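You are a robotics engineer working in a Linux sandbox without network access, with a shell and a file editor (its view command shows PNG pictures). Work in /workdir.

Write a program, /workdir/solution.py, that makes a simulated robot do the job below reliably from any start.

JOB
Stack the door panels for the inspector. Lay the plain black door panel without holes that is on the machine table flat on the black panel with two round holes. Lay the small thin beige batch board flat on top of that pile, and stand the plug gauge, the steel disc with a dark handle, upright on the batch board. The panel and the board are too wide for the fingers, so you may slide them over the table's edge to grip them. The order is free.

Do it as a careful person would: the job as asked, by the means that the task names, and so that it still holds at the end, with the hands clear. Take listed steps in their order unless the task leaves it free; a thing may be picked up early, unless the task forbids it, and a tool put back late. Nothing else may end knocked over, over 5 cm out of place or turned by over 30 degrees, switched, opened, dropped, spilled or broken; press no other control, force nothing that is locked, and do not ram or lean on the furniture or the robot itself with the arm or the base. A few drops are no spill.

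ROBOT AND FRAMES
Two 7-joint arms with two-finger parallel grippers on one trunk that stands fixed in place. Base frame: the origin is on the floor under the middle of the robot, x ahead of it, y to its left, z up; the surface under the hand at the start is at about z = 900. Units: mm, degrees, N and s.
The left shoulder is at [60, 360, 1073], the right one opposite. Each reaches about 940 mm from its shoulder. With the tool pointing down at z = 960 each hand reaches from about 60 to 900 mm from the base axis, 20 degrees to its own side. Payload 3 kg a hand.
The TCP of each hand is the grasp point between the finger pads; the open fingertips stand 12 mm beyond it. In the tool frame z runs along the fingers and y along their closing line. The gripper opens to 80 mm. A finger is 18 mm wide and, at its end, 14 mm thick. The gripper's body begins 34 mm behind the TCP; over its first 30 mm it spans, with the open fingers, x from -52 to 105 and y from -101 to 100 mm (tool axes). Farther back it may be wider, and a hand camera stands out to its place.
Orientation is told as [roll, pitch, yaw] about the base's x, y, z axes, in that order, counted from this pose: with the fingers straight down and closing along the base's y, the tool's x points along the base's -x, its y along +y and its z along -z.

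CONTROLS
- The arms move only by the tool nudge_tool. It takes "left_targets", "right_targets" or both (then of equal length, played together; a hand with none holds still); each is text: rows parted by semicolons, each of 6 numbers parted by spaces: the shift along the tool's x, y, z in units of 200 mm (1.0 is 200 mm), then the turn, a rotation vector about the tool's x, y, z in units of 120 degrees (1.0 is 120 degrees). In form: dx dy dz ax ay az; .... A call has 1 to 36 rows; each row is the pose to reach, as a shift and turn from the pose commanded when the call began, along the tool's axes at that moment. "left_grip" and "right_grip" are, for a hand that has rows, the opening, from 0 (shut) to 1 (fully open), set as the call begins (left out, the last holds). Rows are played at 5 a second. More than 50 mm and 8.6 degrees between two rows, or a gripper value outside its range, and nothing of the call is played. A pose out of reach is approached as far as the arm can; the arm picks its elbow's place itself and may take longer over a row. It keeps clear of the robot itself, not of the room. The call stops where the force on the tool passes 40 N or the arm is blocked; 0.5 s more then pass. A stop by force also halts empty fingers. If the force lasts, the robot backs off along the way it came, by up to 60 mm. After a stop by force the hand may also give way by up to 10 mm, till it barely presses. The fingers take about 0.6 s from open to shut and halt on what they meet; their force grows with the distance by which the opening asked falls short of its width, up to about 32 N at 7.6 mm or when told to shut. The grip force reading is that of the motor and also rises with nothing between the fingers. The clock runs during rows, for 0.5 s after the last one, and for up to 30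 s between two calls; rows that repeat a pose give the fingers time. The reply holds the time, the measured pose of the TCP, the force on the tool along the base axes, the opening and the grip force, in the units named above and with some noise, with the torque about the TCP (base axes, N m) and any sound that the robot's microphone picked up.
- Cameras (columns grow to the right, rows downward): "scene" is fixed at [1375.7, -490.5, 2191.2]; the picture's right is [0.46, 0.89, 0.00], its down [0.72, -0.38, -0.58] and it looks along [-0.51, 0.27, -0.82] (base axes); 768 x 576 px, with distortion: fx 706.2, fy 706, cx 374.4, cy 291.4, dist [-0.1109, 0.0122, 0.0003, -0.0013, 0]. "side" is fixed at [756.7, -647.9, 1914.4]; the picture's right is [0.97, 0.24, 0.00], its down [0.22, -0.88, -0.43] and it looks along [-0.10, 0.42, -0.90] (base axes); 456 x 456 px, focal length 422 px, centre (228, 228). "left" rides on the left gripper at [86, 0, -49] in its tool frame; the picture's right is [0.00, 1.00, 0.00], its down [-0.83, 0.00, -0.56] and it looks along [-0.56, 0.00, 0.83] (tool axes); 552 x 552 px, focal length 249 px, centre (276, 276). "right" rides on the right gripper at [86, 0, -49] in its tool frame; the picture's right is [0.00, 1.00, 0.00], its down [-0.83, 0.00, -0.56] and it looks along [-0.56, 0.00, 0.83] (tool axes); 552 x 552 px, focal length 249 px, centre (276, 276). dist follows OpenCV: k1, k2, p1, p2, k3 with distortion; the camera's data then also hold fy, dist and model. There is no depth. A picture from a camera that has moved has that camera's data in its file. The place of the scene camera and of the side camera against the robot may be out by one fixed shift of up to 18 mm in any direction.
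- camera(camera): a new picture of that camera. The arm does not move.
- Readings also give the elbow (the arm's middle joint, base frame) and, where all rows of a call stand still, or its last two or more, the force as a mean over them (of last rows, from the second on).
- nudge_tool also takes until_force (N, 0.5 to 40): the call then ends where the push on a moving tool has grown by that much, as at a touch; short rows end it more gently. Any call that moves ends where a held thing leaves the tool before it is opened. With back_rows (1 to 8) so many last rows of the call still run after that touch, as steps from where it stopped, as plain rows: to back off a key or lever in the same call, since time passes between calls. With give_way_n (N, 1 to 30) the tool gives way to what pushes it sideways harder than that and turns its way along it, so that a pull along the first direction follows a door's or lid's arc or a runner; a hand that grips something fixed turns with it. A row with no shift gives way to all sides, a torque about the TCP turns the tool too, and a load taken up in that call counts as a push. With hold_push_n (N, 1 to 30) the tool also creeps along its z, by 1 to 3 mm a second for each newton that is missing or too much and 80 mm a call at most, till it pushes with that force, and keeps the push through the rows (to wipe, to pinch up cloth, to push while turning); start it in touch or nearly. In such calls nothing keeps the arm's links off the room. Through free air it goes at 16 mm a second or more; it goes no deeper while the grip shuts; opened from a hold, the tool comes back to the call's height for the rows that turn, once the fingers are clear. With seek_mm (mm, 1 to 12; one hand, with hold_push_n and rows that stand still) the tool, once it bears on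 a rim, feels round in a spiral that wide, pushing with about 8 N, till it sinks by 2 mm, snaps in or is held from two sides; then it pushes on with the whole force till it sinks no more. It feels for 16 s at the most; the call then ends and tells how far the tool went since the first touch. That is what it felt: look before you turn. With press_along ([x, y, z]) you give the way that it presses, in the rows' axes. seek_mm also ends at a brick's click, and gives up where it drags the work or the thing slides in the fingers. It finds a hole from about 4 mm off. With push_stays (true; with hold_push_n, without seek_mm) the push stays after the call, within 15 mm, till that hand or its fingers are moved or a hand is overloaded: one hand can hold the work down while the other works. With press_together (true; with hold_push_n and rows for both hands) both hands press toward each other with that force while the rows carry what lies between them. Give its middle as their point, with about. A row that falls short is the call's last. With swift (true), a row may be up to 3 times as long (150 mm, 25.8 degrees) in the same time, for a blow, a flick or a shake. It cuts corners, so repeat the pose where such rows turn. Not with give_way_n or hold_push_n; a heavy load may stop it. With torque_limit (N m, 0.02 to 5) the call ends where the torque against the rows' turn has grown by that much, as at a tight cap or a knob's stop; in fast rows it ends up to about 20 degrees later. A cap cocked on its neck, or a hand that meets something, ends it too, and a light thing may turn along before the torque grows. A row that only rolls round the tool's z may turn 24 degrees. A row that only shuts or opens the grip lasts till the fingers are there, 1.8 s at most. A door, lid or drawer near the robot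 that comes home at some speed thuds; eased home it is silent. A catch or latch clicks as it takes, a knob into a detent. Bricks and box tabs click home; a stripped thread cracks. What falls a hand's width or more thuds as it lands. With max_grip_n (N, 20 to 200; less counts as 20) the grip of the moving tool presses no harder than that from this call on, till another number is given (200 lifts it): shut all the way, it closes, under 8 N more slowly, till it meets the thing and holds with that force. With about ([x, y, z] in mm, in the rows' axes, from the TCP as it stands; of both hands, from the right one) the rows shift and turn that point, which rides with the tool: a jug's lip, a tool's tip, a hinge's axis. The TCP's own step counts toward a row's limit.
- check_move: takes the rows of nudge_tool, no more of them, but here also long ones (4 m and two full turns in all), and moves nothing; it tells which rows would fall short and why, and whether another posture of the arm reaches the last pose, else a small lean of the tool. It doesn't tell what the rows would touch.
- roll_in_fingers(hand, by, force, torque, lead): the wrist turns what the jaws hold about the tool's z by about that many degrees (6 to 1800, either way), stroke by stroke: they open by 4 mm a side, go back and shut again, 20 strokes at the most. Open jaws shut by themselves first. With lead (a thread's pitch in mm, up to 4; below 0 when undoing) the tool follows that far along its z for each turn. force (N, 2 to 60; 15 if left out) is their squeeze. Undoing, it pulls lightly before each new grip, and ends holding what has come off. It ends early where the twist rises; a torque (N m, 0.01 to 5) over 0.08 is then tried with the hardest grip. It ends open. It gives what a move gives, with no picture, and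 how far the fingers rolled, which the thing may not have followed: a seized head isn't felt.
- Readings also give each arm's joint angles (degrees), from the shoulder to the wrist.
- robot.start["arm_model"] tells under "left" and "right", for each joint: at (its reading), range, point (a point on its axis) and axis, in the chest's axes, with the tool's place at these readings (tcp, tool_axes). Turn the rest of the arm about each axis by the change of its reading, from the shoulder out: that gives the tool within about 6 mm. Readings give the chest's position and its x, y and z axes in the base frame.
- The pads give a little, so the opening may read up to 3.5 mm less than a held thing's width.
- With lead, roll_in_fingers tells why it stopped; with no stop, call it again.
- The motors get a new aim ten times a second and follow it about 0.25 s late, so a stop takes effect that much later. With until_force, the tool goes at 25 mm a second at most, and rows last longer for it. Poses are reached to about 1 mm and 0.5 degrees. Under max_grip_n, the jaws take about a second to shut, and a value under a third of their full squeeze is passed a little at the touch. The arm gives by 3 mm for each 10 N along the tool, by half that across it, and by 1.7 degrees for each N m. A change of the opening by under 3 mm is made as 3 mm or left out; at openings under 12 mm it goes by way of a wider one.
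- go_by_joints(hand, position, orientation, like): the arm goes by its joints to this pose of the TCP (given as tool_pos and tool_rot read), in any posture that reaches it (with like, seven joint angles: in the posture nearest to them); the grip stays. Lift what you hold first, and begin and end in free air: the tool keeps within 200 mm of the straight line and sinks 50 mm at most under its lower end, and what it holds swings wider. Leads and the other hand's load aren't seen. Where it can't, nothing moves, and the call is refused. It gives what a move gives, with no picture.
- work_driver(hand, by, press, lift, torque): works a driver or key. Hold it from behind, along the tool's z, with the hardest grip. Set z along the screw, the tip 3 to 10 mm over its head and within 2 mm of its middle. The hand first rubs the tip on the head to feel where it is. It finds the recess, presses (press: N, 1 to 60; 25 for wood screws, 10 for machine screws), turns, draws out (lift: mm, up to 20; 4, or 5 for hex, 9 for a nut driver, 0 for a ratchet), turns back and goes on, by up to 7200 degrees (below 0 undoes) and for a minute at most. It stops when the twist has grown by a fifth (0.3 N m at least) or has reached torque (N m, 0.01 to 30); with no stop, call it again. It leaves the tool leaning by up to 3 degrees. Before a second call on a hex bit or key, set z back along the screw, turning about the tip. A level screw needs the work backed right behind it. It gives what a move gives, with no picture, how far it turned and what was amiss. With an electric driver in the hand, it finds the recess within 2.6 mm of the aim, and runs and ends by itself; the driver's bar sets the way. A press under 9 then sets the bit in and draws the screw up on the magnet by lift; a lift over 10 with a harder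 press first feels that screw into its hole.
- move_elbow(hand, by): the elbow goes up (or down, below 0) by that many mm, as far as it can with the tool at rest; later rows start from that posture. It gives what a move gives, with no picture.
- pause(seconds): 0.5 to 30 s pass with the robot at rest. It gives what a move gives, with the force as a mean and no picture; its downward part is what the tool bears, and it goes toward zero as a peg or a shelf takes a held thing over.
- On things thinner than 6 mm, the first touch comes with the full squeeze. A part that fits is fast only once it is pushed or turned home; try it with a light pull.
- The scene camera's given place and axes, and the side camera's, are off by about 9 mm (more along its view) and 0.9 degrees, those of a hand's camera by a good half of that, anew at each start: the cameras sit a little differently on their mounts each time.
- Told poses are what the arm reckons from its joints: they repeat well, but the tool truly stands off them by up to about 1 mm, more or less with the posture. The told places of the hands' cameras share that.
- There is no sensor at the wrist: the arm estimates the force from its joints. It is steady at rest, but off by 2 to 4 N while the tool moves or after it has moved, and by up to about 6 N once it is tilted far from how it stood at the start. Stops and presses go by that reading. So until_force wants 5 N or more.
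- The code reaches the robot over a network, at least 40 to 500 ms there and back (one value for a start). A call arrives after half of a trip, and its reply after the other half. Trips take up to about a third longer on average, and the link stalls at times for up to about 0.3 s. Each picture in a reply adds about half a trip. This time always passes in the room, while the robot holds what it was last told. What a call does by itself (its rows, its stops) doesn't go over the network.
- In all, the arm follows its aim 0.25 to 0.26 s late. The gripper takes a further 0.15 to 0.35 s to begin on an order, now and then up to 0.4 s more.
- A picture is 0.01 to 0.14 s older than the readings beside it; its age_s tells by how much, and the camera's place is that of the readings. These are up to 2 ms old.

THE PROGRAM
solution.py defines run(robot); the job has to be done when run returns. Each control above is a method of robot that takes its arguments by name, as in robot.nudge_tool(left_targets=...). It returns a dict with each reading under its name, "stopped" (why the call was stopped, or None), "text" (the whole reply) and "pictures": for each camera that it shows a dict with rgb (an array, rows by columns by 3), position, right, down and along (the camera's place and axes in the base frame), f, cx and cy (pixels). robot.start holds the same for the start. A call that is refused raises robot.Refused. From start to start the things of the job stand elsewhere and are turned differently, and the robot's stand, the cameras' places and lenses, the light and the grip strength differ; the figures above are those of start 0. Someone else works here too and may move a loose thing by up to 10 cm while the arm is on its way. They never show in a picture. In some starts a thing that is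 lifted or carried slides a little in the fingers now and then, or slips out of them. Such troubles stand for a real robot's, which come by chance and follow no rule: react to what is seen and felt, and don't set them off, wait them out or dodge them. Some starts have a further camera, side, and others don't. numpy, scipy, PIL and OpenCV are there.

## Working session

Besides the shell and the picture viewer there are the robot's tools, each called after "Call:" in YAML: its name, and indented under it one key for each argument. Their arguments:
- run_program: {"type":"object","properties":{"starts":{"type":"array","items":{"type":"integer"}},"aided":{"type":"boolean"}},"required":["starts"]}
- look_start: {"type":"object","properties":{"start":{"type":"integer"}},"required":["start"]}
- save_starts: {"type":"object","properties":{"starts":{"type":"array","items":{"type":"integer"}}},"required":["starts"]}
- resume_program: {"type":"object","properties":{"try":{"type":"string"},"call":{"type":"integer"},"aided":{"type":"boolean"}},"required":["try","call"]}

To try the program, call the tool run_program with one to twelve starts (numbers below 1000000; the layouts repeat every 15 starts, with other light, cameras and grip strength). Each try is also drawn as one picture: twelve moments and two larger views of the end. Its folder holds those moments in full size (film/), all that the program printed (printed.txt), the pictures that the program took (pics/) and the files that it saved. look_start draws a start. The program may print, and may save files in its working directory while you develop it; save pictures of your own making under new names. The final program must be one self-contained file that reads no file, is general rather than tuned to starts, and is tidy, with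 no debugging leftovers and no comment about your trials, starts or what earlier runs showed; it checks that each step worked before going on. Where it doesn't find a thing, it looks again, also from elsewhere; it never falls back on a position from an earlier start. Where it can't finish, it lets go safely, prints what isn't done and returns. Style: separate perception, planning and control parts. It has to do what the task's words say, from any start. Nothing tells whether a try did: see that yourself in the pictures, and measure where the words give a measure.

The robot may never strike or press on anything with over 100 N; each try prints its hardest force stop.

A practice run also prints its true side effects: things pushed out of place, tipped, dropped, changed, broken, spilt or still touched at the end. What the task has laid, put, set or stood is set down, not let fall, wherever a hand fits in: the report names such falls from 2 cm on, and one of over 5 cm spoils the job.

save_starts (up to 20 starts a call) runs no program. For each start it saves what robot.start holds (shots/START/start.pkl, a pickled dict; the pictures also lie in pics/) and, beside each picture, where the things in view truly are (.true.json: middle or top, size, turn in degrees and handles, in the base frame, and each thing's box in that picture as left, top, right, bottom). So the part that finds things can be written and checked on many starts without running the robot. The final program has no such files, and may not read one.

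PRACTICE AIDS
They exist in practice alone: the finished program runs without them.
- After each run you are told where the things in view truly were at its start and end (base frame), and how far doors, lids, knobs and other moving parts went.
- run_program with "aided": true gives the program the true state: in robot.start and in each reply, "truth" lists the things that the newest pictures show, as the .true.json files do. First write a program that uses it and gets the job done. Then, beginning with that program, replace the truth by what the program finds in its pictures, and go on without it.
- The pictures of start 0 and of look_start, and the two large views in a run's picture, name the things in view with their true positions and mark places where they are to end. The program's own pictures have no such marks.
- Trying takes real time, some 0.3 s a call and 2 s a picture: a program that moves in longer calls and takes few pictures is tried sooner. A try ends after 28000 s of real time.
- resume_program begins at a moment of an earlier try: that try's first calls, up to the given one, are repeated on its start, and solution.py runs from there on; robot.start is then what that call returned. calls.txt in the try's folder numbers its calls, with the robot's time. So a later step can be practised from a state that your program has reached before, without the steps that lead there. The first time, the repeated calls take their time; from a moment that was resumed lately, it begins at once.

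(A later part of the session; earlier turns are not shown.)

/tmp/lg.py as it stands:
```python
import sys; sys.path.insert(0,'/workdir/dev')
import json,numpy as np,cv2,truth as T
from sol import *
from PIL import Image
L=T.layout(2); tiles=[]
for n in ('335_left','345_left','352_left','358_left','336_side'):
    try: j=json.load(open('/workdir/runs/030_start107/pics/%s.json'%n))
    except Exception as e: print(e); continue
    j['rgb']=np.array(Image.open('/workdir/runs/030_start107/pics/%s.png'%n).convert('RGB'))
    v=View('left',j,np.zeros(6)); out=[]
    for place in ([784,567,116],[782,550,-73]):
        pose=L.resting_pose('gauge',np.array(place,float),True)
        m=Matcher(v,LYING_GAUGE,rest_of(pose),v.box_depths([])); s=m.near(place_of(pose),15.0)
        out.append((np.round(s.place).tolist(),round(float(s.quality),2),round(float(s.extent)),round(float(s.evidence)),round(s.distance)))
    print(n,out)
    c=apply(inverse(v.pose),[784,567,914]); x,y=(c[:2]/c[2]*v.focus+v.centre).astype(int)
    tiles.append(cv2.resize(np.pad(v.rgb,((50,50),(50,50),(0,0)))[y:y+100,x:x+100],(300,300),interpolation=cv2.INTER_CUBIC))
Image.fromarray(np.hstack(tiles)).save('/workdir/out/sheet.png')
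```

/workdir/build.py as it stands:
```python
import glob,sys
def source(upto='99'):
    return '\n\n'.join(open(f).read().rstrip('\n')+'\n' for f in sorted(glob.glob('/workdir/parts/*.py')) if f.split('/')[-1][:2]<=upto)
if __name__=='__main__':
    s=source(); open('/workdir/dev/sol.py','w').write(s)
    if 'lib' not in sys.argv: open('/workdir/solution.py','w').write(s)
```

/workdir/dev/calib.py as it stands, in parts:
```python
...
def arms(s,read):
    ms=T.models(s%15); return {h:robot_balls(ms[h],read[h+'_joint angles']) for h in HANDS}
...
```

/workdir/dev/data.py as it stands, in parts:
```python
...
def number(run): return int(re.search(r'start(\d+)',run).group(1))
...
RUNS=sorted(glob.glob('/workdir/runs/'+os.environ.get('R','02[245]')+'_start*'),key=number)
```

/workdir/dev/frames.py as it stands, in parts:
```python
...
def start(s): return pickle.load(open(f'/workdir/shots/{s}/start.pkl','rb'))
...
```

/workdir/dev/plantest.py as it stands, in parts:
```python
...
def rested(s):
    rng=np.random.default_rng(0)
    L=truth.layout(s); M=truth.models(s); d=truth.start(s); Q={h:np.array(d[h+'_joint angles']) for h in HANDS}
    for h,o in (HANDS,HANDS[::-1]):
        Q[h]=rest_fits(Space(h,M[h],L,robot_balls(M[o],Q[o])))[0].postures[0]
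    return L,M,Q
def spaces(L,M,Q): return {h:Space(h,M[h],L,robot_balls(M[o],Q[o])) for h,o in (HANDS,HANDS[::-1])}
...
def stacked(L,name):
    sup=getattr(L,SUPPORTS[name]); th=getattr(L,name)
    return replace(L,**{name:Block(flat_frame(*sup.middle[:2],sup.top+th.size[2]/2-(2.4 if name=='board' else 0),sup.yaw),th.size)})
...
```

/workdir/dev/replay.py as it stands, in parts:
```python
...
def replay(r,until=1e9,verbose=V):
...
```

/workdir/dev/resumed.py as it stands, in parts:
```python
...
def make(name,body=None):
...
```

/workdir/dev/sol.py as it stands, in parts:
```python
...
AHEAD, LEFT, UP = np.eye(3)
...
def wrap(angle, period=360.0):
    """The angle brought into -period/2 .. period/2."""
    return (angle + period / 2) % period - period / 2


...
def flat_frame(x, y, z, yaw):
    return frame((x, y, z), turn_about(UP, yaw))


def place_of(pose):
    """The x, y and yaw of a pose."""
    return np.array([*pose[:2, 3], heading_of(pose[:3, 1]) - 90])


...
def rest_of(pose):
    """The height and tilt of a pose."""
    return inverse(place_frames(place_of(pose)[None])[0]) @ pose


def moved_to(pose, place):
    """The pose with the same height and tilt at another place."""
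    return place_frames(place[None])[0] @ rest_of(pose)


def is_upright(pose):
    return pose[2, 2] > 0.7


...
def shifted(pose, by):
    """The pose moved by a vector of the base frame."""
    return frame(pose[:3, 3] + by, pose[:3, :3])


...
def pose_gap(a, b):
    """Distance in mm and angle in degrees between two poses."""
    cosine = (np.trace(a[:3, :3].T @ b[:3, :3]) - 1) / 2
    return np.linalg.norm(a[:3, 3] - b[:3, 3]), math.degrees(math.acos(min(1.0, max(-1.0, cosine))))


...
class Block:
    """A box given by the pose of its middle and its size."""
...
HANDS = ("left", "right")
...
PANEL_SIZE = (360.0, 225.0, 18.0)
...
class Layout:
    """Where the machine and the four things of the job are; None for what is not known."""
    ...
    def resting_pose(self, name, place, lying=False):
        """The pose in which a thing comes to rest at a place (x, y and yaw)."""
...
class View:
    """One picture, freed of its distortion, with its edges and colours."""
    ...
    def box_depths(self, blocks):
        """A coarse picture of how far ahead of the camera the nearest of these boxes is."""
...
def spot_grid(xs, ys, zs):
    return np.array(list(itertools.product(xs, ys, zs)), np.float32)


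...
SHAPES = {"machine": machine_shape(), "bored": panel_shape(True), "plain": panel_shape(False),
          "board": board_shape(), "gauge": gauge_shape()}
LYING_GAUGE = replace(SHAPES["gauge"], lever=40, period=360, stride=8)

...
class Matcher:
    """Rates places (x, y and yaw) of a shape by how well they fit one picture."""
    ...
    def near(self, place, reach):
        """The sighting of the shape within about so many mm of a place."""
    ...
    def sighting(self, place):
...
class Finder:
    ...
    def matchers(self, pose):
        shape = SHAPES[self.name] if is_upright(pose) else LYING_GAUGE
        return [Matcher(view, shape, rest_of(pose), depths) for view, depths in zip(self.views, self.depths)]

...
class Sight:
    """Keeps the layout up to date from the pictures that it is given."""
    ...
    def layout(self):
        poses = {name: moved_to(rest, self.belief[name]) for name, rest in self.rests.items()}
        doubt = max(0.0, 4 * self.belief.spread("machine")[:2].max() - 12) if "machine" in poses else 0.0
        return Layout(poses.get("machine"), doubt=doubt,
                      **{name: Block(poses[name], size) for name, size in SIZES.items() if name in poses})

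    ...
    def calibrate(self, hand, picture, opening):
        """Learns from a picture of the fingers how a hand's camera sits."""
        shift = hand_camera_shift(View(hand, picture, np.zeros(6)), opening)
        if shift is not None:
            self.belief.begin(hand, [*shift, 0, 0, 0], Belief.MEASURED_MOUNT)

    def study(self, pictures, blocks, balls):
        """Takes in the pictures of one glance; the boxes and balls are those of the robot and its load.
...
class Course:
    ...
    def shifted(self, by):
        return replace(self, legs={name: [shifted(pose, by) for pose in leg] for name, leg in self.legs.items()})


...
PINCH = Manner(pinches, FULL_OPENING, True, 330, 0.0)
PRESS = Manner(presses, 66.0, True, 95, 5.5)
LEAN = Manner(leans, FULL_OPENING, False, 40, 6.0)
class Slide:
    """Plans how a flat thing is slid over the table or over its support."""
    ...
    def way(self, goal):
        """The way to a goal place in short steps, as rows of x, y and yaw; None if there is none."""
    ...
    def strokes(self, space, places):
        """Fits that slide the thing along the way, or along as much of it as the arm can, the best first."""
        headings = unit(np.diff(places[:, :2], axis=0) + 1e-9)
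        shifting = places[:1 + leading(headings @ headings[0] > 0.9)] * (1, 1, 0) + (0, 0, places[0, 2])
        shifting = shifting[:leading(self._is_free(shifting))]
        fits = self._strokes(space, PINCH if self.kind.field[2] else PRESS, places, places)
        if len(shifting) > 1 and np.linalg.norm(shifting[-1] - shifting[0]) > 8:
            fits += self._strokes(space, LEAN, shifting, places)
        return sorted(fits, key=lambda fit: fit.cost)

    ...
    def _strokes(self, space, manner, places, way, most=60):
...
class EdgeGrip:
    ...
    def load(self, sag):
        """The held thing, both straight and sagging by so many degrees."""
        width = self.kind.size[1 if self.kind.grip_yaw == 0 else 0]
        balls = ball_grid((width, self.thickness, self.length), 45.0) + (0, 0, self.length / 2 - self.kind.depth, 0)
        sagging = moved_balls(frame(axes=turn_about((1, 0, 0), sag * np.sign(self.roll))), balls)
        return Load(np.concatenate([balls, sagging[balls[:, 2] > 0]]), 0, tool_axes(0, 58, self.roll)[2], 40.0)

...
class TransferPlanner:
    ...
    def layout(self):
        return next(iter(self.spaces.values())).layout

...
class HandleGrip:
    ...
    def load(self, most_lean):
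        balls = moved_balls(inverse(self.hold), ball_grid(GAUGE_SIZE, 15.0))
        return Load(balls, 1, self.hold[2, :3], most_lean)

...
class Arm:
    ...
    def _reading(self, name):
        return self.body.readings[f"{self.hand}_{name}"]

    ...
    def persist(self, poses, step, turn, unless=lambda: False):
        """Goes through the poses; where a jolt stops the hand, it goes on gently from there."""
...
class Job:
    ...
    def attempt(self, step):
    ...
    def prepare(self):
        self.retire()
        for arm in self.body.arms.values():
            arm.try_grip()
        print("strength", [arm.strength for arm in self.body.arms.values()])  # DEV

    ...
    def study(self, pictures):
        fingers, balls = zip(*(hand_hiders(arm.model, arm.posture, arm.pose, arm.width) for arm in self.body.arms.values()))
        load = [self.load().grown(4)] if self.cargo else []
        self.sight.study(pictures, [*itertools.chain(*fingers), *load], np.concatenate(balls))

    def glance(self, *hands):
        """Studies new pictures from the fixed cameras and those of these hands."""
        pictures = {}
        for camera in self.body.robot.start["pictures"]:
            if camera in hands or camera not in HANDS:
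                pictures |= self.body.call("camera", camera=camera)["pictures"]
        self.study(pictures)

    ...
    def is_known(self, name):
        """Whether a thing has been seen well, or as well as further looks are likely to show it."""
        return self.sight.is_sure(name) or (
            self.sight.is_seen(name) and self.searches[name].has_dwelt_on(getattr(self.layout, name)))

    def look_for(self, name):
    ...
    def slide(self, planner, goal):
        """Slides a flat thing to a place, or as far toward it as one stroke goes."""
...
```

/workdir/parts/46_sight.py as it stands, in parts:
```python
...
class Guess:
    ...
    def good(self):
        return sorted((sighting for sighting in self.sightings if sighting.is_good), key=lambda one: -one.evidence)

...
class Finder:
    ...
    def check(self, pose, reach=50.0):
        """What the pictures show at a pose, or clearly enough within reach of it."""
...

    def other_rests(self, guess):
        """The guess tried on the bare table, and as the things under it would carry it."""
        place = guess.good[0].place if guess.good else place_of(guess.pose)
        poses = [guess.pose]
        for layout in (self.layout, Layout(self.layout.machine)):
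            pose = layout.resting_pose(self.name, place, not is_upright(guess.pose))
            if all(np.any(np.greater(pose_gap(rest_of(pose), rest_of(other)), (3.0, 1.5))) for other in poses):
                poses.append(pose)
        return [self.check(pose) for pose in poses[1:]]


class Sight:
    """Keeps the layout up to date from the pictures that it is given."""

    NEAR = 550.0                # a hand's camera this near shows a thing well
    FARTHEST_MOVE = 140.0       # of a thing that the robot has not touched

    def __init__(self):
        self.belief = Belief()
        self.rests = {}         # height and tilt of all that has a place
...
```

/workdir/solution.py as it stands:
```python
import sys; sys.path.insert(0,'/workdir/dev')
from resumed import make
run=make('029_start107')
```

View /workdir/out/sheet.png

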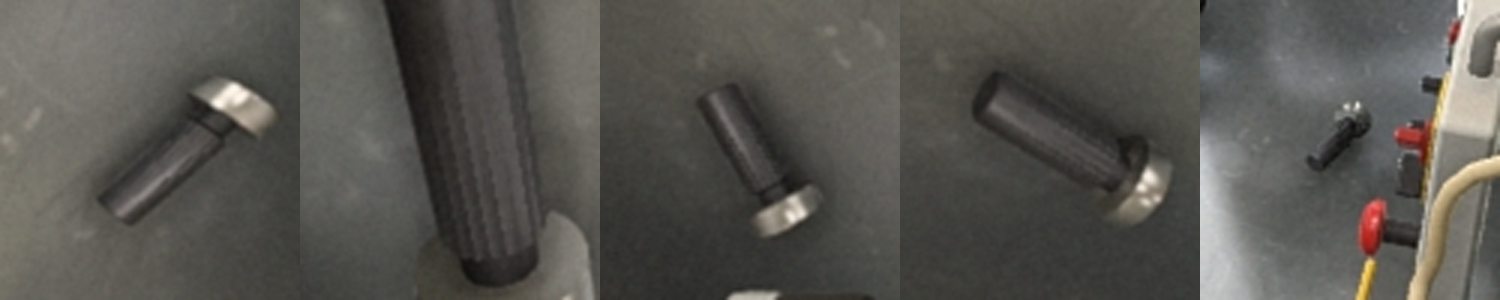

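```bash
cd /workdir && export OMP_NUM_THREADS=1 && python3 - <<'EOF'
p='parts/42_shapes.py'; s=open(p).read()
s=s.replace('''LYING_GAUGE = replace(SHAPES["gauge"], lever=40, period=360, stride=8)''','''LYING_GAUGE = replace(SHAPES["gauge"], lever=40, period=360, stride=8,
                      lighter=spot_grid((-16,), (-7, 0, 7), (-35, -30)))        # the top of the disc's rim''')
open(p,'w').write(s)
EOF
python3 build.py lib; python3 /tmp/lg.py; cat > /tmp/lg2.py <<'EOF'
import sys,glob; sys.path.insert(0,'/workdir/dev')
import json,numpy as np,cv2,truth as T
from sol import *
from PIL import Image
L=T.layout(2)
for f in sorted(glob.glob('/workdir/runs/029_start107/pics/*_left.json')+glob.glob('/workdir/runs/029_start107/pics/*_right.json')+glob.glob('/workdir/runs/030_start107/pics/*_left.json')):
    if int(f.split('/')[-1][:3])<295: continue
    j=json.load(open(f)); j['rgb']=np.array(Image.open(f[:-4]+'png').convert('RGB'))
    v=View('left',j,np.zeros(6)); out=[]
    for place in ([782,550,107],[784,567,-62]):
        pose=L.resting_pose('gauge',np.array(place,float),True)
        m=Matcher(v,LYING_GAUGE,rest_of(pose),v.box_depths([])); s=m.near(place_of(pose),20.0)
        out.append((np.round(s.place).tolist(),round(float(s.quality),2),round(float(s.evidence)),round(s.distance)))
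    print(f[-31:],out)
EOF
python3 /tmp/lg2.py
```

```text
335_left [([792.0, 557.0, -253.0], 0.87, 146, 54, 463), ([776.0, 567.0, -67.0], 0.76, 193, 51, 459)]
345_left [([781.0, 573.0, -241.0], 0.6, 231, 24, 151), ([779.0, 568.0, -65.0], 0.72, 327, 71, 148)]
352_left [([784.0, 554.0, -238.0], 0.76, 136, 35, 452), ([783.0, 568.0, -61.0], 1.0, 160, 81, 457)]
358_left [([774.0, 551.0, -247.0], 0.61, 181, 19, 290), ([777.0, 565.0, -65.0], 0.85, 234, 81, 301)]
336_side [([780.0, 553.0, -241.0], 0.63, 68, 9, 1785), ([763.0, 567.0, -63.0], 0.78, 95, 26, 1803)]
029_start107/pics/303_left.json [([796.0, 554.0, -247.0], 0.68, 42, 289), ([791.0, 565.0, -64.0], 1.05, 103, 287)]
029_start107/pics/309_left.json [([799.0, 556.0, -227.0], 0.6, 22, 231), ([789.0, 572.0, -58.0], 0.77, 84, 241)]
029_start107/pics/314_left.json [([786.0, 529.0, -250.0], 0.58, 15, 281), ([777.0, 567.0, -63.0], 0.99, 114, 304)]
030_start107/pics/302_left.json [([776.0, 546.0, -253.0], 0.81, 62, 116), ([776.0, 561.0, -66.0], 1.02, 154, 124)]
030_start107/pics/335_left.json [([792.0, 557.0, -255.0], 0.87, 55, 463), ([790.0, 577.0, -59.0], 1.02, 93, 470)]
030_start107/pics/345_left.json [([789.0, 550.0, -246.0], 0.57, 17, 136), ([779.0, 568.0, -65.0], 0.73, 74, 149)]
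030_start107/pics/352_left.json [([784.0, 550.0, -252.0], 0.77, 37, 451), ([781.0, 569.0, -57.0], 1.01, 82, 457)]
030_start107/pics/358_left.json [([774.0, 550.0, -248.0], 0.62, 21, 290), ([777.0, 566.0, -64.0], 0.85, 82, 302)]
030_start107/pics/364_left.json [([794.0, 549.0, -245.0], 0.9, 75, 286), ([788.0, 563.0, -66.0], 1.03, 116, 288)]
030_start107/pics/371_left.json [([781.0, 553.0, -253.0], 0.68, 39, 147), ([777.0, 569.0, -63.0], 0.79, 93, 160)]
030_start107/pics/379_left.json [([782.0, 550.0, -253.0], -0.34, 0, 314), ([784.0, 567.0, -62.0], -0.32, 0, 322)]
030_start107/pics/388_left.json [([793.0, 544.0, -266.0], -0.16, -86, 428), ([808.0, 581.0, -41.0], -0.06, -73, 451)]
```

```bash
cd /workdir && python3 - <<'EOF'
p='parts/46_sight.py'; s=open(p).read()
old=s[s.index("    def other_rests(self, guess):"):s.index("class Sight:")]
new='''    def other_rests(self, guess):
        """The guess tried on the bare table, as the things under it would carry it and, if it lies, end for end."""
        place, lying = guess.good[0].place if guess.good else place_of(guess.pose), not is_upright(guess.pose)
        poses = [guess.pose] + [moved_to(guess.pose, place + 180 * UP)] * lying
        for layout in (self.layout, Layout(self.layout.machine)):
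            pose = layout.resting_pose(self.name, place, lying)
            if all(np.any(np.greater(pose_gap(rest_of(pose), rest_of(other)), (3.0, 1.5))) for other in poses):
                poses.append(pose)
        return [self.check(pose) for pose in poses[1:]]


'''
s=s.replace(old,new).replace("not is_upright(guess.pose)\n        poses","not is_upright(guess.pose)\n        poses")
open(p,'w').write(s)
EOF
python3 build.py lib; for n in 105 107 110 112 114 117 119; do echo "== $n"; grep -E "transfer .*'tilt': (50|30)|STEP square|stroke|plain\* \[[0-9, -]*92[67]|MOVED bored|slid" runs/029_start$n/notes.txt | awk '/transfer/{f++} f==1' | cut -c1-150 | head -14; done
```

```text
== 105
  transfer right {'roll': 90, 'tilt': 30} 25 37 10.0
   [90] see R: plain* [647, -11, 927, 102] err -2,0,0 0.3
STEP square ('plain',) 162.9
  stroke left pinches 1 steps; goal [ 661.2  -10.  -257.9] cl 41 from thing [ 0. 88. 19.]
  slid -1.7 [-0.6  0.8 -0.7] 49.3 [-3.8, -2.5, 0.1]
   [118] see L: plain* [662, -8, 927, 102] err -1,1,0 0.3
  stroke right presses 11 steps; goal [ 576.6 -613.7   15. ] cl 37 from thing [ 0.  0. 15.]
  slid 0.2 [2.3 0.3 5.7] 65.6 [2.4, -0.1, 13.0]
== 107
  transfer left {'roll': -90, 'tilt': 30} 37 38 32.0
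   [153] see L: plain* [559, 380, 927, 142] err -2,-0,0 -0.5
STEP square ('plain',) 282.1
  stroke left pinches 2 steps; goal [ 559.2  377.5 -226.9] cl 41 from thing [155.   0.  19.]
  slid 0.2 [ 0.4  0.3 -0.6] 50.3 [1.1, 0.1, 1.2]
   [173] see L: plain* [562, 383, 927, 135] err -2,1,0 -0.7
  stroke left leans 9 steps; goal [724.9  22.8  44.9] cl 30 from thing [ 45. -20.  28.]
  slid 0.6 [0.8 0.5 5.9] 79.2 [3.4, 1.8, 11.1]
  stroke left presses 14 steps; goal [694.4  54.7  44.9] cl 29 from thing [ 0. -0. 15.]
  slid -1.0 [ 0.7 -1.5  5.4] 65.5 [2.7, -1.4, 10.8]
== 110
  transfer left {'roll': -90, 'tilt': 30} 26 43 35.0
   [92] see L: plain* [633, -163, 927, 108] err -1,1,0 0.3
STEP square ('plain',) 215.4
  stroke right leans 2 steps; goal [ 664.5 -154.7 -252. ] cl 37 from thing [-15. -44.  36.]
  slid 0.3 [-1.4 -0.9  5.5] 79.8 [-4.4, 0.0, 14.6]
   [116] see R: plain* [663, -155, 927, 112] err 1,0,0 0.2
  stroke right presses 5 steps; goal [ 5.300e+02 -6.229e+02 -1.000e-01] cl 42 from thing [ 0.  0. 15.]
  slid 0.1 [2.2 1.1 5.5] 66.1 [2.8, 4.8, 14.1]
== 112
  transfer right {'roll': 90, 'tilt': 50} 40 28 34.0
   [84] see R: plain* [463, -584, 927, 16] err -0,0,0 0.4
STEP square ('plain',) 158.5
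  stroke right pinches 5 steps; goal [ 464.5 -589.8 -141.4] cl 31 from thing [-155.    0.   19.]
  slid 0.5 [-0.4  0.1 -0.6] 50.3 [0.3, -0.2, 0.0]
   [103] see R: plain* [467, -592, 927, 36] err -1,2,0 0.2
  stroke right presses 7 steps; goal [  53.9 -761.8  -30. ] cl 27 from thing [ 0.  0. 15.]
  slid -0.3 [2.2 0.3 5.5] 65.8 [4.0, 3.7, 15.0]
== 114
  transfer right {'roll': 90, 'tilt': 50} 32 33 0.0
   [90] see R: plain* [630, -193, 927, 84] err -0,1,0 -0.2
STEP square ('plain',) 191.4
  stroke left pinches 3 steps; goal [ 580.4 -189.3  -96.1] cl 37 from thing [-0. 87. 19.]
   [108] MOVED bored [578.0, -190.0, 909.0] -> [572.0, -189.0, 909.0] -96.0 -96.0 0
  slid 1.3 [ 0.6  0.6 -0.5] 49.2 [2.5, 0.4, 0.7]
   [115] see L: bored* [580, -189, 909, -96] err 8,-0,0 -0.1 ! | plain* [583, -190, 927, 84] err 1,-0,0 -0.1
  stroke right presses 5 steps; goal [ 477.9 -599.1   15. ] cl 44 from thing [-15. -20.  15.]
  slid 0.3 [1.7 0.1 5.5] 65.9 [1.8, 3.1, 12.1]
== 117
  transfer left {'roll': -90, 'tilt': 50} 19 32 25.0
   [347] see L: plain* [473, 26, 927, -85] err -0,0,0 0.4
STEP square ('plain',) 735.3
  stroke left leans 2 steps; goal [ 441.8   24.2 -264.7] cl 42 from thing [ 29. -40.  32.]
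   [355] MOVED bored [443.0, 24.0, 909.0] -> [437.0, 24.0, 909.0] 95.0 95.0 0
  slid -0.2 [ 6.6 -0.8  5.7] 80.1 [10.8, 1.4, 12.8]
   [361] see L: bored* [442, 24, 909, 95] err 6,0,0 0.3 ! | plain* [465, 27, 927, -85] err -0,-0,-0 0.1
STEP square ('plain',) 759.2
  stroke left leans 2 steps; goal [ 441.9   24.4 -264.7] cl 42 from thing [-49.   5.  32.]
   [368] MOVED bored [436.0, 24.0, 909.0] -> [428.0, 23.0, 909.0] 95.0 95.0 0
  slid -0.5 [ 5.  -0.9  6.1] 79.4 [10.4, 2.0, 13.7]
   [374] see L: bored* [442, 24, 909, 95] err 14,1,0 0.3 ! | plain* [454, 26, 926, -85] err -1,0,-1 0.3
  stroke left presses 5 steps; goal [ 370.8 -259.8  -29.9] cl 26 from thing [ 0. -0. 15.]
  slid 0.2 [ 1.3 -1.2  5.7] 65.5 [-0.5, -0.2, 12.9]
== 119
  transfer right {'roll': 90, 'tilt': 30} 33 47 44.0
   [95] see R: plain* [718, -267, 927, 21] err 1,0,0 0.5
STEP square ('plain',) 188.6
  stroke right pinches 5 steps; goal [ 720.7 -276.  -180.6] cl 44 from thing [-0. 88. 19.]
  slid 1.2 [ 0.4 -0.5 -0.5] 50.6 [0.5, 1.3, 1.1]
   [120] see R: plain* [724, -278, 927, 4] err -1,-1,0 -0.4
  stroke right presses 14 steps; goal [ 377.6 -680.9   15. ] cl 34 from thing [ 15. -20.  15.]
  slid 0.5 [1.1 1.  5.7] 65.4 [0.9, 6.2, 13.6]
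```

```bash
cd /workdir && cat dev/replay.py dev/data.py | head -120
```

```text
"""Replays recorded runs through Sight and compares with the truth."""
from calib import *
import os
V=int(os.environ.get('V',0)); sol.DEBUG=int(os.environ.get('D',0))
def true_pose(t): return T.block(t).pose
def errs(S,true,M):
    L=S.layout; out={}
    for n,t in true.items():
        b=getattr(L,n)
        if b is None: continue
        d=M[:3,:3].T@(b.middle-np.array(t['centre'])); y=0 if n=='gauge' else wrap(b.yaw-t['yaw'],180)
        out[n]=(d,y)
    return out
def held_blocks(read,S):
    out=[]
    for h in HANDS:
        if read[h+'_width']<40 and S.held:
            n=S.held; tool=rawpose(read,h)
            out.append(Block.spanning(tool,*{'plain':((-185,185),(-25,25),(-38,196)),'board':((-50,50),(-8,8),(-16,133)),'gauge':((-30,30),(-22,22),(-30,62))}[n]))
    return out
def replay(r,until=1e9,verbose=V):
    s=number(r); S=Sight(); M=T.layout(s).machine; stats=[]; times=[]; begins=0; E=list(events(r))
    for i,e in enumerate(E):
        if e[0]=='expect':
            S.expect(e[1],e[2]); continue
        _,call,pics,read,true=e
        if call==0:
            for h in HANDS: S.calibrate(h,pics[h],read[h+'_width'])
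        if holding(read) and not S.held: continue
        blocks,balls=hiders(s,read); hid=(blocks+held_blocks(read,S),balls); before={n:(S.belief.parts[n][0],S.is_sure(n)) for n in S.rests if n!="machine"}
        t0=time.time(); S.study(pics,*hid); times.append(time.time()-t0)
        er=errs(S,true,M); txt=[]
        for n,(d,y) in er.items():
            sure=S.is_sure(n); moved=n in before and before[n][1] and before[n][0]!=S.belief.parts[n][0]
            if sure: stats.append((n,np.hypot(*d[:2]),abs(y),abs(d[2])))
            bad=sure and (np.hypot(*d[:2])>6 or abs(y)>2 or abs(d[2])>3) or np.hypot(*d[:2])>45
            if verbose or bad or moved: txt.append('%s%s%s %.0f,%.0f,%.0f %.1fd'%(n[:3],'*' if sure else '','(MOVED)' if moved else '',*d,y))
        cam=[c for c in pics if c in HANDS]
        if len(cam)==1:
            p=pics[cam[0]]
            for n,t in true.items():
                d=np.array(t['centre'])-p['position']
                if n!=S.held and 150<np.linalg.norm(d)<480 and unit(d)@p['along']>.9 and not S.is_sure(n): txt.append('%s UNSURE'%n)
        if txt: print(s,'call',call,cam,'%.1fs'%times[-1],' | '.join(txt),flush=True)
        if call>=until: return S,pics,hid
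    dm=M[:3,:3].T@(S.layout.machine[:3,3]-M[:3,3])
    print(s,'SUM glances %d time %.0f max %.0f machine %.0f,%.0f %.1fd'%(len(times),sum(times),max(times),dm[0],dm[1],S.layout.inward-heading_of(M[:3,0])),' '.join('%s %.1f/%.1f'%(n[:3],np.median([x[1] for x in stats if x[0]==n] or [-1]),max([x[1] for x in stats if x[0]==n] or [-1])) for n in SIZES),flush=True)
if __name__=='__main__':
    for a in sys.argv[1:]: replay([r for r in RUNS if number(r)==int(a)][0])
"""Recorded runs as sequences of glances and expectations (development only)."""
import sys,pickle,glob,os,re; sys.path.insert(0,'/workdir/dev')
import numpy as np, cv2, truth as T, sol
from sol import *
NAMES={v:k for k,v in T.NAMES.items()}
SIZES={'plain':PANEL_SIZE,'bored':PANEL_SIZE,'board':BOARD_SIZE,'gauge':GAUGE_SIZE}
def number(run): return int(re.search(r'start(\d+)',run).group(1))
def events(run,pixels=True):
    """yields ('glance',call,pictures,readings,truth) and ('expect',name,pose)"""
    log=pickle.load(open(run+'/log.pkl','rb')); n=-1; pics={}; true={}; read={}; M=T.layout(number(run)).machine
    files=[f for f in sorted(glob.glob(run+'/pics/[0-9]*.png')) if not os.path.basename(f).startswith('000')]
    for name,args,rep in log+[('end',None,None)]:
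        if pics and (name!='camera' or first==0 or args['camera'] in pics): yield 'glance',first,pics,dict(read),dict(true); pics={}
        if name=='expect': yield 'expect',args,rep; continue
        n+=1
        if rep is None: continue
        read.update(rep)
        for t in rep.get('truth',[]):
            if t['name'] in NAMES and apply(inverse(M),t['centre'])[1]<650: true[NAMES[t['name']]]=t
        for c,p in rep['pictures'].items():
            if not pics: first=n
            p=dict(p); p['file']=f'{run}/pics/000_{c}.png' if n==0 else files.pop(0); assert p['file'].endswith(c+'.png')
            if pixels: p['rgb']=cv2.imread(p['file'])[...,::-1].copy()
            pics[c]=p
def glances(run,pixels=True): return [e for e in events(run,pixels) if e[0]=='glance']
RUNS=sorted(glob.glob('/workdir/runs/'+os.environ.get('R','02[245]')+'_start*'),key=number)
```

```bash
cd /workdir/dev && export OMP_NUM_THREADS=1 OPENBLAS_NUM_THREADS=1 && cat > covered.py <<'EOF'
"""How well the covered panel shows: python3 covered.py <starts> (env R)"""
import replay
from replay import *
import data
cur={}
ev0=replay.events
def ev(r):
    for e in ev0(r):
        if e[0]=='glance': cur['true']=e[4]; cur['call']=e[1]; cur['r']=number(r)
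        yield e
replay.events=ev
base=Sight._follow_covered
def probe(s,finder):
    pose=finder.layout.bored.pose; t=cur['true']['bored']; tp=np.array([*t['centre'][:2],t['yaw']]); pl=cur['true']['plain']
    def e(p): return '%.0f,%.0f,%.0f'%(*(p-tp)[:2],wrap(p[2]-tp[2],180))
    out=[]
    for m in finder.matchers(pose):
        a=m.sighting(place_of(pose)); b=m.near(place_of(pose),30.0)
        out.append('%s q%.2f e%.0f>(%s) q%.2f e%.0f s%.2f'%(m.view.camera[:2],a.quality,a.evidence,e(b.place),b.quality,b.evidence,b.share))
    if any(v.camera in HANDS for v in finder.views): print(cur['r'],cur['call'],'bel',e(place_of(pose)),'pl',e(np.array([*pl['centre'][:2],pl['yaw']])),'|',' | '.join(out),flush=True)
    base(s,finder)
Sight._follow_covered=probe
for a in sys.argv[1:]: replay.replay([r for r in RUNS if number(r)==int(a)][0])
EOF
(R=029 python3 covered.py 117 > /tmp/a.txt 2>&1 & R=029 python3 covered.py 114 110 > /tmp/b.txt 2>&1; wait; grep -h " bel " /tmp/a.txt /tmp/b.txt | cut -c1-190)
```

```text
(no output)
```

```bash
tail -5 /tmp/a.txt /tmp/b.txt | cut -c1-200
```

```text
tail: option used in invalid context -- 5
```

```bash
cd /workdir/dev; tail -n 5 /tmp/a.txt | cut -c1-200; cat truth.py | head -40; head -30 calib.py
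```

```text
Traceback (most recent call last):
  File "/workdir/dev/covered.py", line 6, in <module>
    ev0=replay.events
        ^^^^^^^^^^^^^
AttributeError: 'function' object has no attribute 'events'
import sys; sys.path.insert(0,'/workdir/dev')
from frames import frame as mframe, things, start
import sol, numpy as np
NAMES={'plain':'door panel','bored':'bored door panel','board':'batch board','gauge':'plug gauge'}
def block(t): return sol.Block(sol.flat_frame(*t['centre'],t['yaw']),tuple(t['size']))
def layout(s):
    R,o,y,e,v0=mframe(s); T=things(s%15)
    return sol.Layout(sol.frame(o+[0,0,900],R),**{k:block(T[n]) for k,n in NAMES.items()})
def models(s):
    d=start(s); return {h:sol.ArmModel(d['arm_model'][h],sol.frame(d['chest position'])) for h in sol.HANDS}
"""Mount errors of the recorded runs, from the true places of the things."""
from data import *
import time
SH=SHAPES
ORDER=['bored','plain','board','gauge']
def tblock(n,t): return Block(flat_frame(*t['centre'],t['yaw']),SIZES[n])
def arms(s,read):
    ms=T.models(s%15); return {h:robot_balls(ms[h],read[h+'_joint angles']) for h in HANDS}
def rawpose(read,h): return frame(read[h+'_tool_pos'],Rotation.from_euler('xyz',read[h+'_tool_rot'],degrees=True).as_matrix()@TOOL_DOWN)
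HIDE=["near bit","far bit","near head","far head","head carriers","carrier arms","control box","gantry"]
def hiders(s,read):
    ms=T.models(s%15); H=[hand_hiders(ms[h],read[h+'_joint angles'],rawpose(read,h),read[h+'_width']) for h in HANDS]
    return H[0][0]+H[1][0],np.concatenate([H[0][1],H[1][1]])
def depths(v,s,read,true,name):
    L=T.layout(s)
    if not hasattr(v,'base'):
        blocks,balls=hiders(s,read); v.robot=np.minimum(v.box_depths(blocks),v.ball_depths(balls))
        v.base=np.minimum(v.robot,v.box_depths([L.part(p).grown(MACHINE_PARTS[p][3]*.85) for p in HIDE]))
    above=[tblock(n,true[n]).grown(3) for n in ORDER[ORDER.index(name)+1:] if n in true] if name in ORDER else [tblock(n,t).grown(3) for n,t in true.items()]
    return np.where(np.isfinite(v.box_depths(above)),0,v.robot if name=='machine' else v.base)
def usable(true): return {n:t for n,t in true.items() if t['tilt']<1 and t['centre'][2]<(990 if n=='gauge' else 942)}
def holding(read): return any(read[h+'_width']<40 for h in HANDS)
if __name__=='__main__':
  out={}
  for r in RUNS:
    s=number(r); G=glances(r); B=Belief(); t0=time.time()
    for _,call,pics,read,true in G:
        if holding(read): continue
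        V=[View(c,p,B.mount(c)) for c,p in pics.items() if p['position'][2]>960]
        for n,t in usable(true).items():
```

```bash
cd /workdir/dev && export OMP_NUM_THREADS=1 OPENBLAS_NUM_THREADS=1 && sed -i 's/^import replay$/import replay as RP/; s/replay\.events/RP.events/g; s/replay\.replay/RP.replay/' covered.py && (R=029 python3 covered.py 117 > /tmp/a.txt 2>&1 & R=029 python3 covered.py 114 110 > /tmp/b.txt 2>&1; wait; grep -hE " bel |Error" /tmp/a.txt /tmp/b.txt | cut -c1-190)
```

```text
117 472 bel 14,1,0 pl 27,3,0 | sc q1.08 e180>(15,2,0) q1.09 e185 s0.00 | le q1.06 e185>(14,1,0) q1.09 e196 s0.00 | si q0.91 e128>(10,14,0) q0.93 e158 s0.00
117 472 bel 14,1,0 pl 27,3,0 | sc q1.06 e109>(14,-6,1) q0.90 e132 s0.00 | le q1.01 e133>(-20,-7,-5) q1.00 e202 s0.00 | si q0.90 e125>(11,14,1) q0.91 e156 s0.00
117 472 bel 14,1,0 pl 27,3,0 | sc q0.84 e100>(8,2,0) q1.08 e173 s0.00 | le q0.47 e-8>(8,-0,0) q1.04 e175 s0.00 | si q0.88 e111>(4,15,1) q0.91 e159 s0.00
117 472 bel 14,1,0 pl 27,3,0 | sc q0.83 e88>(10,-5,0) q0.99 e199 s0.00 | le q0.00 e-119>(8,1,0) q1.08 e150 s0.00 | si q0.88 e113>(4,14,0) q0.90 e154 s0.00
117 472 bel 14,1,0 pl 27,3,0 | sc q0.81 e36>(-0,1,-0) q1.09 e161 s0.00 | le q0.68 e53>(-1,-1,0) q1.06 e184 s0.00 | si q0.85 e96>(-5,14,1) q0.93 e158 s0.00
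117 472 bel 14,1,0 pl 27,3,0 | sc q0.86 e46>(1,1,0) q1.08 e173 s0.00 | le q0.59 e4>(-11,-18,-4) q1.11 e63 s0.00 | si q0.86 e100>(-5,13,1) q0.94 e162 s0.00
117 472 bel 14,1,0 pl 27,3,0 | sc q0.85 e37>(1,-7,1) q0.95 e157 s0.00 | le q0.68 e47>(-0,-11,0) q0.86 e173 s0.00 | si q0.83 e93>(-2,14,1) q0.92 e157 s0.00
117 472 bel 14,1,0 pl 27,3,0 | sc q0.82 e38>(-3,1,0) q1.10 e101 s0.00 | le q0.00 e-0>(32,-24,-1) q0.82 e31 s0.00 | si q0.84 e98>(-5,14,1) q0.92 e157 s0.00
117 472 bel 14,1,0 pl 27,3,0 | sc q0.84 e39>(-1,1,1) q1.07 e140 s0.00 | le q0.59 e6>(6,16,0) q1.05 e155 s0.00 | si q0.81 e90>(-5,14,1) q0.92 e156 s0.00
117 472 bel 14,1,0 pl 27,3,0 | sc q0.76 e31>(0,-6,1) q0.94 e182 s0.00 | le q0.00 e-0>(14,1,0) q0.00 e-0 s0.00 | si q0.78 e57>(-4,14,1) q0.92 e117 s0.00
117 472 bel 14,1,0 pl 27,3,0 | sc q0.82 e38>(1,-6,1) q0.89 e158 s0.00 | le q0.00 e-0>(-10,-8,5) q1.11 e12 s0.00 | si q0.84 e94>(-5,14,1) q0.92 e155 s0.00
117 472 bel 14,1,0 pl 27,3,0 | sc q0.78 e32>(-1,1,-0) q1.06 e180 s0.00 | le q0.84 e79>(-1,-0,0) q1.10 e172 s0.00 | si q0.88 e107>(-4,13,1) q0.91 e154 s0.00
114 228 bel 8,-0,-0 pl 10,-1,0 | sc q1.01 e182>(8,-1,-0) q1.01 e197 s0.00 | ri q0.81 e138>(6,-1,-0) q1.02 e240 s0.33 | si q1.11 e35>(8,-1,-0) q1.09 e37 s0.00
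114 228 bel 8,-0,-0 pl 10,-1,0 | sc q1.03 e117>(9,-1,-1) q1.02 e128 s0.00 | le q0.78 e82>(8,0,-0) q1.01 e150 s0.17 | si q1.07 e154>(8,-1,-0) q1.06 e160 s0.39
114 228 bel 8,-0,-0 pl 10,-1,0 | sc q0.51 e2>(14,-3,0) q0.82 e143 s0.00 | le q0.00 e-0>(2,6,-0) q1.07 e91 s0.00 | si q0.89 e72>(2,-1,0) q0.97 e145 s0.00
114 228 bel 8,-0,-0 pl 10,-1,0 | sc q0.65 e35>(14,-2,-0) q0.87 e167 s0.00 | ri q0.00 e-0>(8,-0,-0) q0.00 e-0 s0.00 | si q0.79 e23>(2,-1,-0) q1.04 e76 s0.00
114 228 bel 8,-0,-0 pl 10,-1,0 | sc q0.62 e28>(14,-3,0) q0.83 e151 s0.00 | ri q0.34 e-10>(-1,-13,1) q0.97 e77 s0.00 | si q0.91 e78>(2,-2,-1) q1.00 e166 s0.00
114 228 bel 8,-0,-0 pl 10,-1,0 | sc q0.60 e24>(14,-2,0) q0.81 e137 s0.00 | ri q0.00 e-0>(1,5,-0) q1.11 e139 s0.00 | si q0.94 e66>(3,-1,-2) q0.98 e126 s0.00
114 228 bel 8,-0,-0 pl 10,-1,0 | sc q0.61 e26>(15,-3,0) q0.81 e147 s0.00 | ri q0.00 e-0>(-2,26,5) q0.92 e80 s0.00 | si q0.92 e69>(2,-1,-1) q1.04 e148 s0.00
114 228 bel 8,-0,-0 pl 10,-1,0 | sc q0.69 e17>(6,-5,3) q0.78 e60 s0.00 | ri q0.68 e37>(28,16,-0) q1.00 e156 s0.00 | si q0.78 e27>(-3,3,-2) q0.94 e93 s0.00
114 228 bel 8,-0,-0 pl 10,-1,0 | sc q0.62 e24>(14,-3,-0) q0.85 e139 s0.00 | ri q0.66 e36>(13,-10,-1) q0.97 e167 s0.00 | si q0.72 e13>(2,-1,-0) q1.03 e59 s0.00
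114 228 bel 8,-0,-0 pl 10,-1,0 | sc q0.57 e9>(13,-2,0) q0.83 e82 s0.00 | ri q0.65 e32>(16,-9,-1) q0.97 e176 s0.00 | si q0.84 e17>(1,-1,-0) q1.00 e48 s0.00
114 228 bel 8,-0,-0 pl 10,-1,0 | sc q0.56 e14>(14,-2,0) q0.83 e149 s0.00 | ri q0.00 e-0>(-2,-22,4) q1.11 e24 s0.00 | si q1.01 e36>(-7,-1,-1) q0.91 e74 s0.00
114 228 bel 8,-0,-0 pl 10,-1,0 | sc q0.54 e10>(14,-2,-0) q0.84 e154 s0.00 | ri q0.00 e-0>(-2,4,4) q1.11 e49 s0.00 | si q0.85 e27>(-1,-0,0) q0.95 e61 s0.00
110 212 bel -3,1,-0 pl -5,1,4 | sc q0.93 e161>(-3,3,-0) q1.03 e185 s0.00 | le q0.88 e136>(-3,-2,0) q1.10 e218 s0.00 | si q0.91 e145>(-6,4,-0) q1.01 e168 s0.00
110 212 bel -3,1,-0 pl -5,1,4 | sc q0.92 e122>(2,-10,-0) q0.90 e159 s0.00 | ri q0.45 e-14>(0,-1,0) q1.08 e152 s0.00 | si q0.94 e152>(-5,3,-0) q1.00 e165 s0.00
110 212 bel -2,1,-0 pl -5,1,4 | sc q0.86 e82>(4,-10,0) q1.00 e177 s0.00 | ri q0.46 e-2>(-1,4,0) q1.11 e82 s0.00 | si q0.92 e94>(-0,5,1) q0.95 e122 s0.00
110 212 bel -2,1,-0 pl -5,1,4 | sc q0.87 e74>(2,-11,0) q1.01 e150 s0.00 | ri q0.00 e-0>(-2,1,-0) q0.00 e-0 s0.00 | si q0.94 e93>(-0,4,1) q0.97 e115 s0.00
110 212 bel -2,1,-0 pl -5,1,4 | sc q0.86 e81>(3,-11,0) q1.00 e179 s0.00 | ri q0.00 e-0>(-2,1,-0) q0.00 e-0 s0.00 | si q0.93 e91>(-0,4,1) q0.97 e116 s0.00
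110 212 bel -2,1,0 pl -5,1,4 | sc q0.86 e79>(4,-11,0) q0.95 e160 s0.00 | ri q0.00 e-0>(-17,22,1) q1.11 e12 s0.00 | si q0.93 e95>(1,5,1) q0.95 e126 s0.00
110 212 bel -2,1,0 pl -5,1,4 | sc q0.86 e81>(3,-10,0) q0.93 e155 s0.00 | ri q0.80 e12>(-2,1,-0) q1.11 e49 s0.00 | si q0.93 e96>(-0,5,1) q0.96 e112 s0.00
110 212 bel -2,1,0 pl -5,1,4 | sc q0.85 e78>(3,-11,0) q0.99 e176 s0.00 | le q0.00 e-0>(-2,1,0) q0.00 e-0 s0.00 | si q0.94 e99>(0,5,1) q0.96 e122 s0.00
110 212 bel -2,1,0 pl -5,1,4 | sc q0.86 e73>(3,-11,1) q1.01 e172 s0.00 | le q0.00 e-0>(16,10,-1) q0.72 e4 s0.00 | si q0.92 e95>(0,4,1) q0.95 e119 s0.00
110 212 bel -2,1,0 pl -5,1,4 | sc q0.86 e83>(3,-11,1) q0.99 e176 s0.00 | le q1.11 e9>(-14,-2,4) q0.85 e65 s0.00 | si q0.93 e101>(0,4,1) q0.95 e121 s0.00
```

```bash
cd /workdir/dev && export OMP_NUM_THREADS=1 OPENBLAS_NUM_THREADS=1 && cat > squaretest.py <<'EOF'
from plantest import *
for s in map(int,sys.argv[1:]):
    L,M,Q=rested(s); L=stacked(L,'plain'); msg=''; goal=place_of(L.bored.pose)
    for off in ((0,30,0),(0,-30,0),(30,0,0),(0,15,22),(0,-15,-22)):
        pose=L.plain.pose@flat_frame(off[0],off[1],0,off[2]); L2=replace(L,plain=Block(pose,PANEL_SIZE))
        sl=Slide(L2,'plain','bored'); way=sl.way(goal); S=spaces(L2,M,Q)
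        if way is None: msg+=' | NOWAY'; continue
        fits=[f for h in HANDS for f in sl.strokes(S[h],way)]
        msg+=' |'+''.join(' %s%.0f'%(k,min([f.cost for f in fits if f.course.manner is m] or [-1])) for k,m in (('P',PINCH),('L',LEAN)))
    print(s,msg,flush=True)
EOF
(python3 squaretest.py 0 1 2 3 4 5 6 7 > /tmp/a.txt 2>&1 & python3 squaretest.py 8 9 10 11 12 13 14 > /tmp/b.txt 2>&1; wait; cat /tmp/a.txt /tmp/b.txt); grep -nE "STEP square|stroke" ../runs/029_start117/notes.txt | tail -n 8 | cut -c1-100; grep -B1 -A1 "see L: plain\* \[473" ../runs/029_start117/notes.txt | cut -c1-100
```

```text
0  | P10 L94 | P0 L4 | P0 L4 | P68 L-1 | P64 L138
1  | P0 L4 | P0 L4 | P0 L4 | P68 L143 | P68 L143
2  | P0 L4 | P0 L4 | P0 L4 | P68 L143 | P68 L143
3  | P11 L4 | P0 L4 | P0 L4 | P71 L143 | P70 L143
4  | P6 L4 | P0 L4 | P0 L4 | P68 L143 | P68 L143
5  | P0 L4 | P0 L4 | P0 L4 | P68 L143 | P68 L143
6  | P0 L4 | P0 L4 | P0 L4 | P58 L137 | P68 L143
7  | P0 L4 | P0 L4 | P19 L4 | P68 L143 | P68 L168
8  | P0 L4 | P11 L4 | P0 L4 | P68 L143 | P68 L143
9  | P0 L4 | P0 L4 | P0 L4 | P68 L143 | P68 L143
10  | P0 L4 | P0 L4 | P0 L4 | P68 L143 | P68 L143
11  | P0 L4 | P0 L4 | P0 L4 | P68 L143 | P68 L143
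12  | P0 L4 | P0 L4 | P0 L4 | P68 L143 | P68 L143
13  | P0 L4 | P0 L4 | P0 L4 | P68 L143 | P68 L143
14  | P0 L4 | P0 L4 | P19 L4 | P68 L143 | P68 L143
69:  stroke left leans 1 steps; goal [391.8 623.8  75.1] cl 34 from thing [-20.  45.  32.]
74:  stroke left pinches 3 steps; goal [391.7 606.8  75.1] cl 9 from thing [-155.   35.   19.]
79:  stroke left pinches 2 steps; goal [391.9 608.2  75.1] cl 12 from thing [-155.    0.   18.]
93:STEP square ('plain',) 735.3
94:  stroke left leans 2 steps; goal [ 441.8   24.2 -264.7] cl 42 from thing [ 29. -40.  32.]
99:STEP square ('plain',) 759.2
101:  stroke left leans 2 steps; goal [ 441.9   24.4 -264.7] cl 42 from thing [-49.   5.  32.]
108:  stroke left presses 5 steps; goal [ 370.8 -259.8  -29.9] cl 26 from thing [ 0. -0. 15.]
STEP look_for ('plain',) 728.4
   [347] see L: plain* [473, 26, 927, -85] err -0,0,0 0.4
STEP square ('plain',) 735.3
```

```bash
cd /workdir && python3 - <<'EOF'
p='parts/54_skills.py'; s=open(p).read()
s=s.replace('''        fits = self._strokes(space, PINCH if self.kind.field[2] else PRESS, places, places)
        if len(shifting) > 1 and np.linalg.norm(shifting[-1] - shifting[0]) > 8:
''','''        fits = self._strokes(space, PINCH if self.kind.field[2] else PRESS, places, places)
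        # a hand that presses on the upper panel would drag the lower one along
        if self.support != "bored" and len(shifting) > 1 and np.linalg.norm(shifting[-1] - shifting[0]) > 8:
''')
open(p,'w').write(s)
EOF
python3 build.py lib; sed -n 345,352p runs/029_start117/calls.txt; cat > solution.py <<'EOF'
import sys; sys.path.insert(0,'/workdir/dev')
from resumed import *
import sol
def body(job):
    pics=job.body.robot.start['pictures']
    for h,a in job.body.arms.items(): job.sight.calibrate(h,pics[h],a.width)
    job.study(pics); job.prepare(); tap=job.body.robot
    def show(tag): print(tag,[(n,tap.true[n]['centre'],tap.true[n]['yaw']) for n in ('plain','bored')])
    base=sol.pinch_frame
    for lift,off in ((0,(0,0,0)),(0,(0,35,0)),(2,(0,0,0)),(2,(0,-30,15)),(3.5,(0,0,0))):
        def pf(arm,touch):
            level=base(arm,touch); arm.persist([shifted(touch,(level+lift)*UP)]*3,1,1); print('  F',arm._reading('force'),arm.width); return level+lift
        sol.pinch_frame=pf
        while not job.is_known('plain'): job.look_for('plain')
        show('before lift %s'%lift)
        b=tap.true['bored']; goal=place_of(flat_frame(*b['centre'],b['yaw'])@flat_frame(off[0],off[1],0,off[2]))
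        job.attempt(lambda: job.slide(Slide(job.layout,'plain','bored'),goal)) if 0 else job.slide(Slide(job.layout,'plain','bored'),goal)
        job.glance(); show('after')
run=make('029_start117',body)
EOF
```

```text
345 735.8 s camera
346 736.5 s camera
347 737.2 s camera
348 741.3 s nudge_tool
349 742.7 s go_by_joints
350 743.2 s camera
351 743.9 s camera
352 744.6 s camera
```

Call:
resume_program:
  try: "029_start117"
  call: 347
  aided: true

```text
start 117: the program ran to its end; ended at 977 s after 121 calls; force stops 1, the hardest at 40 N; side effects: none; picture: runs/031_start117/film.png
truly, at the start (base frame, mm): door panel middle [478.0, 446.0, 909.0], turned -58.0 degrees; bored door panel middle [443.0, 24.0, 909.0], turned 95.0 degrees; batch board middle [401.0, -260.0, 903.0], turned -8.0 degrees; plug gauge middle [864.0, -26.0, 938.0], turned 11.0 degrees; second cup bit middle [496.0, 509.0, 1102.0], turned to 0.0 degrees (shut 0.0, open 360.0); second boring head middle [494.0, 509.0, 1290.0], slid to -0.0 (shut 0.0, open 192.0); mains switch middle [900.0, -315.0, 1175.0], turned to 90.0 degrees (shut 0.0, open 90.0); emergency stop button middle [883.0, -320.0, 1090.0], slid to 0.0 (shut 0.0, open 12.0); drill head switch middle [899.0, -245.0, 1085.0], turned to 0.0 degrees (shut 0.0, open 90.0); second head switch middle [899.0, -185.0, 1085.0], turned to 90.0 degrees (shut 0.0, open 90.0); first head switch middle [899.0, -125.0, 1085.0], turned to 90.0 degrees (shut 0.0, open 90.0); second depth wheel middle [450.0, 509.0, 1398.0], turned to 180.0 degrees (shut 0.0, open 180.0); counter reset button middle [904.0, -50.0, 1175.0], slid to -0.0 (shut 0.0, open 5.0); bore button middle [904.0, 95.0, 1085.0], slid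 to -0.0 (shut 0.0, open 5.0); motor stop button middle [904.0, -50.0, 1085.0], slid to -0.0 (shut 0.0, open 5.0); air valve lever middle [887.0, -442.0, 1120.0], turned to 90.0 degrees (shut 0.0, open 90.0)
truly, at the end (base frame, mm): door panel middle [429.0, 24.0, 927.0], turned 96.0 degrees; bored door panel middle [433.0, 23.0, 909.0], turned 95.0 degrees; batch board middle [401.0, -260.0, 903.0], turned -8.0 degrees; plug gauge middle [864.0, -26.0, 938.0], turned 11.0 degrees
truly, parts that move: second cup bit turns from 0 (shut) to 360 (open) degrees: 0 at the start, 0 to 0 on the way, 0 at the end; second boring head slides from 0 (shut) to 192 (open) mm: -0 at the start, -0 to -0 on the way, -0 at the end; mains switch turns from 0 (shut) to 90 (open) degrees: 90 at the start, 90 to 90 on the way, 90 at the end; emergency stop button slides from 0 (shut) to 12 (open) mm: 0 at the start, 0 to 0 on the way, 0 at the end; drill head switch turns from 0 (shut) to 90 (open) degrees: 0 at the start, 0 to 0 on the way, 0 at the end; second head switch turns from 0 (shut) to 90 (open) degrees: 90 at the start, 90 to 90 on the way, 90 at the end; first head switch turns from 0 (shut) to 90 (open) degrees: 90 at the start, 90 to 90 on the way, 90 at the end; second depth wheel turns from 0 (shut) to 180 (open) degrees: 180 at the start, 180 to 180 on the way, 180 at the end
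END calls 131 real 209 steps 0 setbacks 0 after [('plain', [429.0, 24.0, 927.0], 96.0), ('bored', [433.0, 23.0, 909.0], 95.0)]
```

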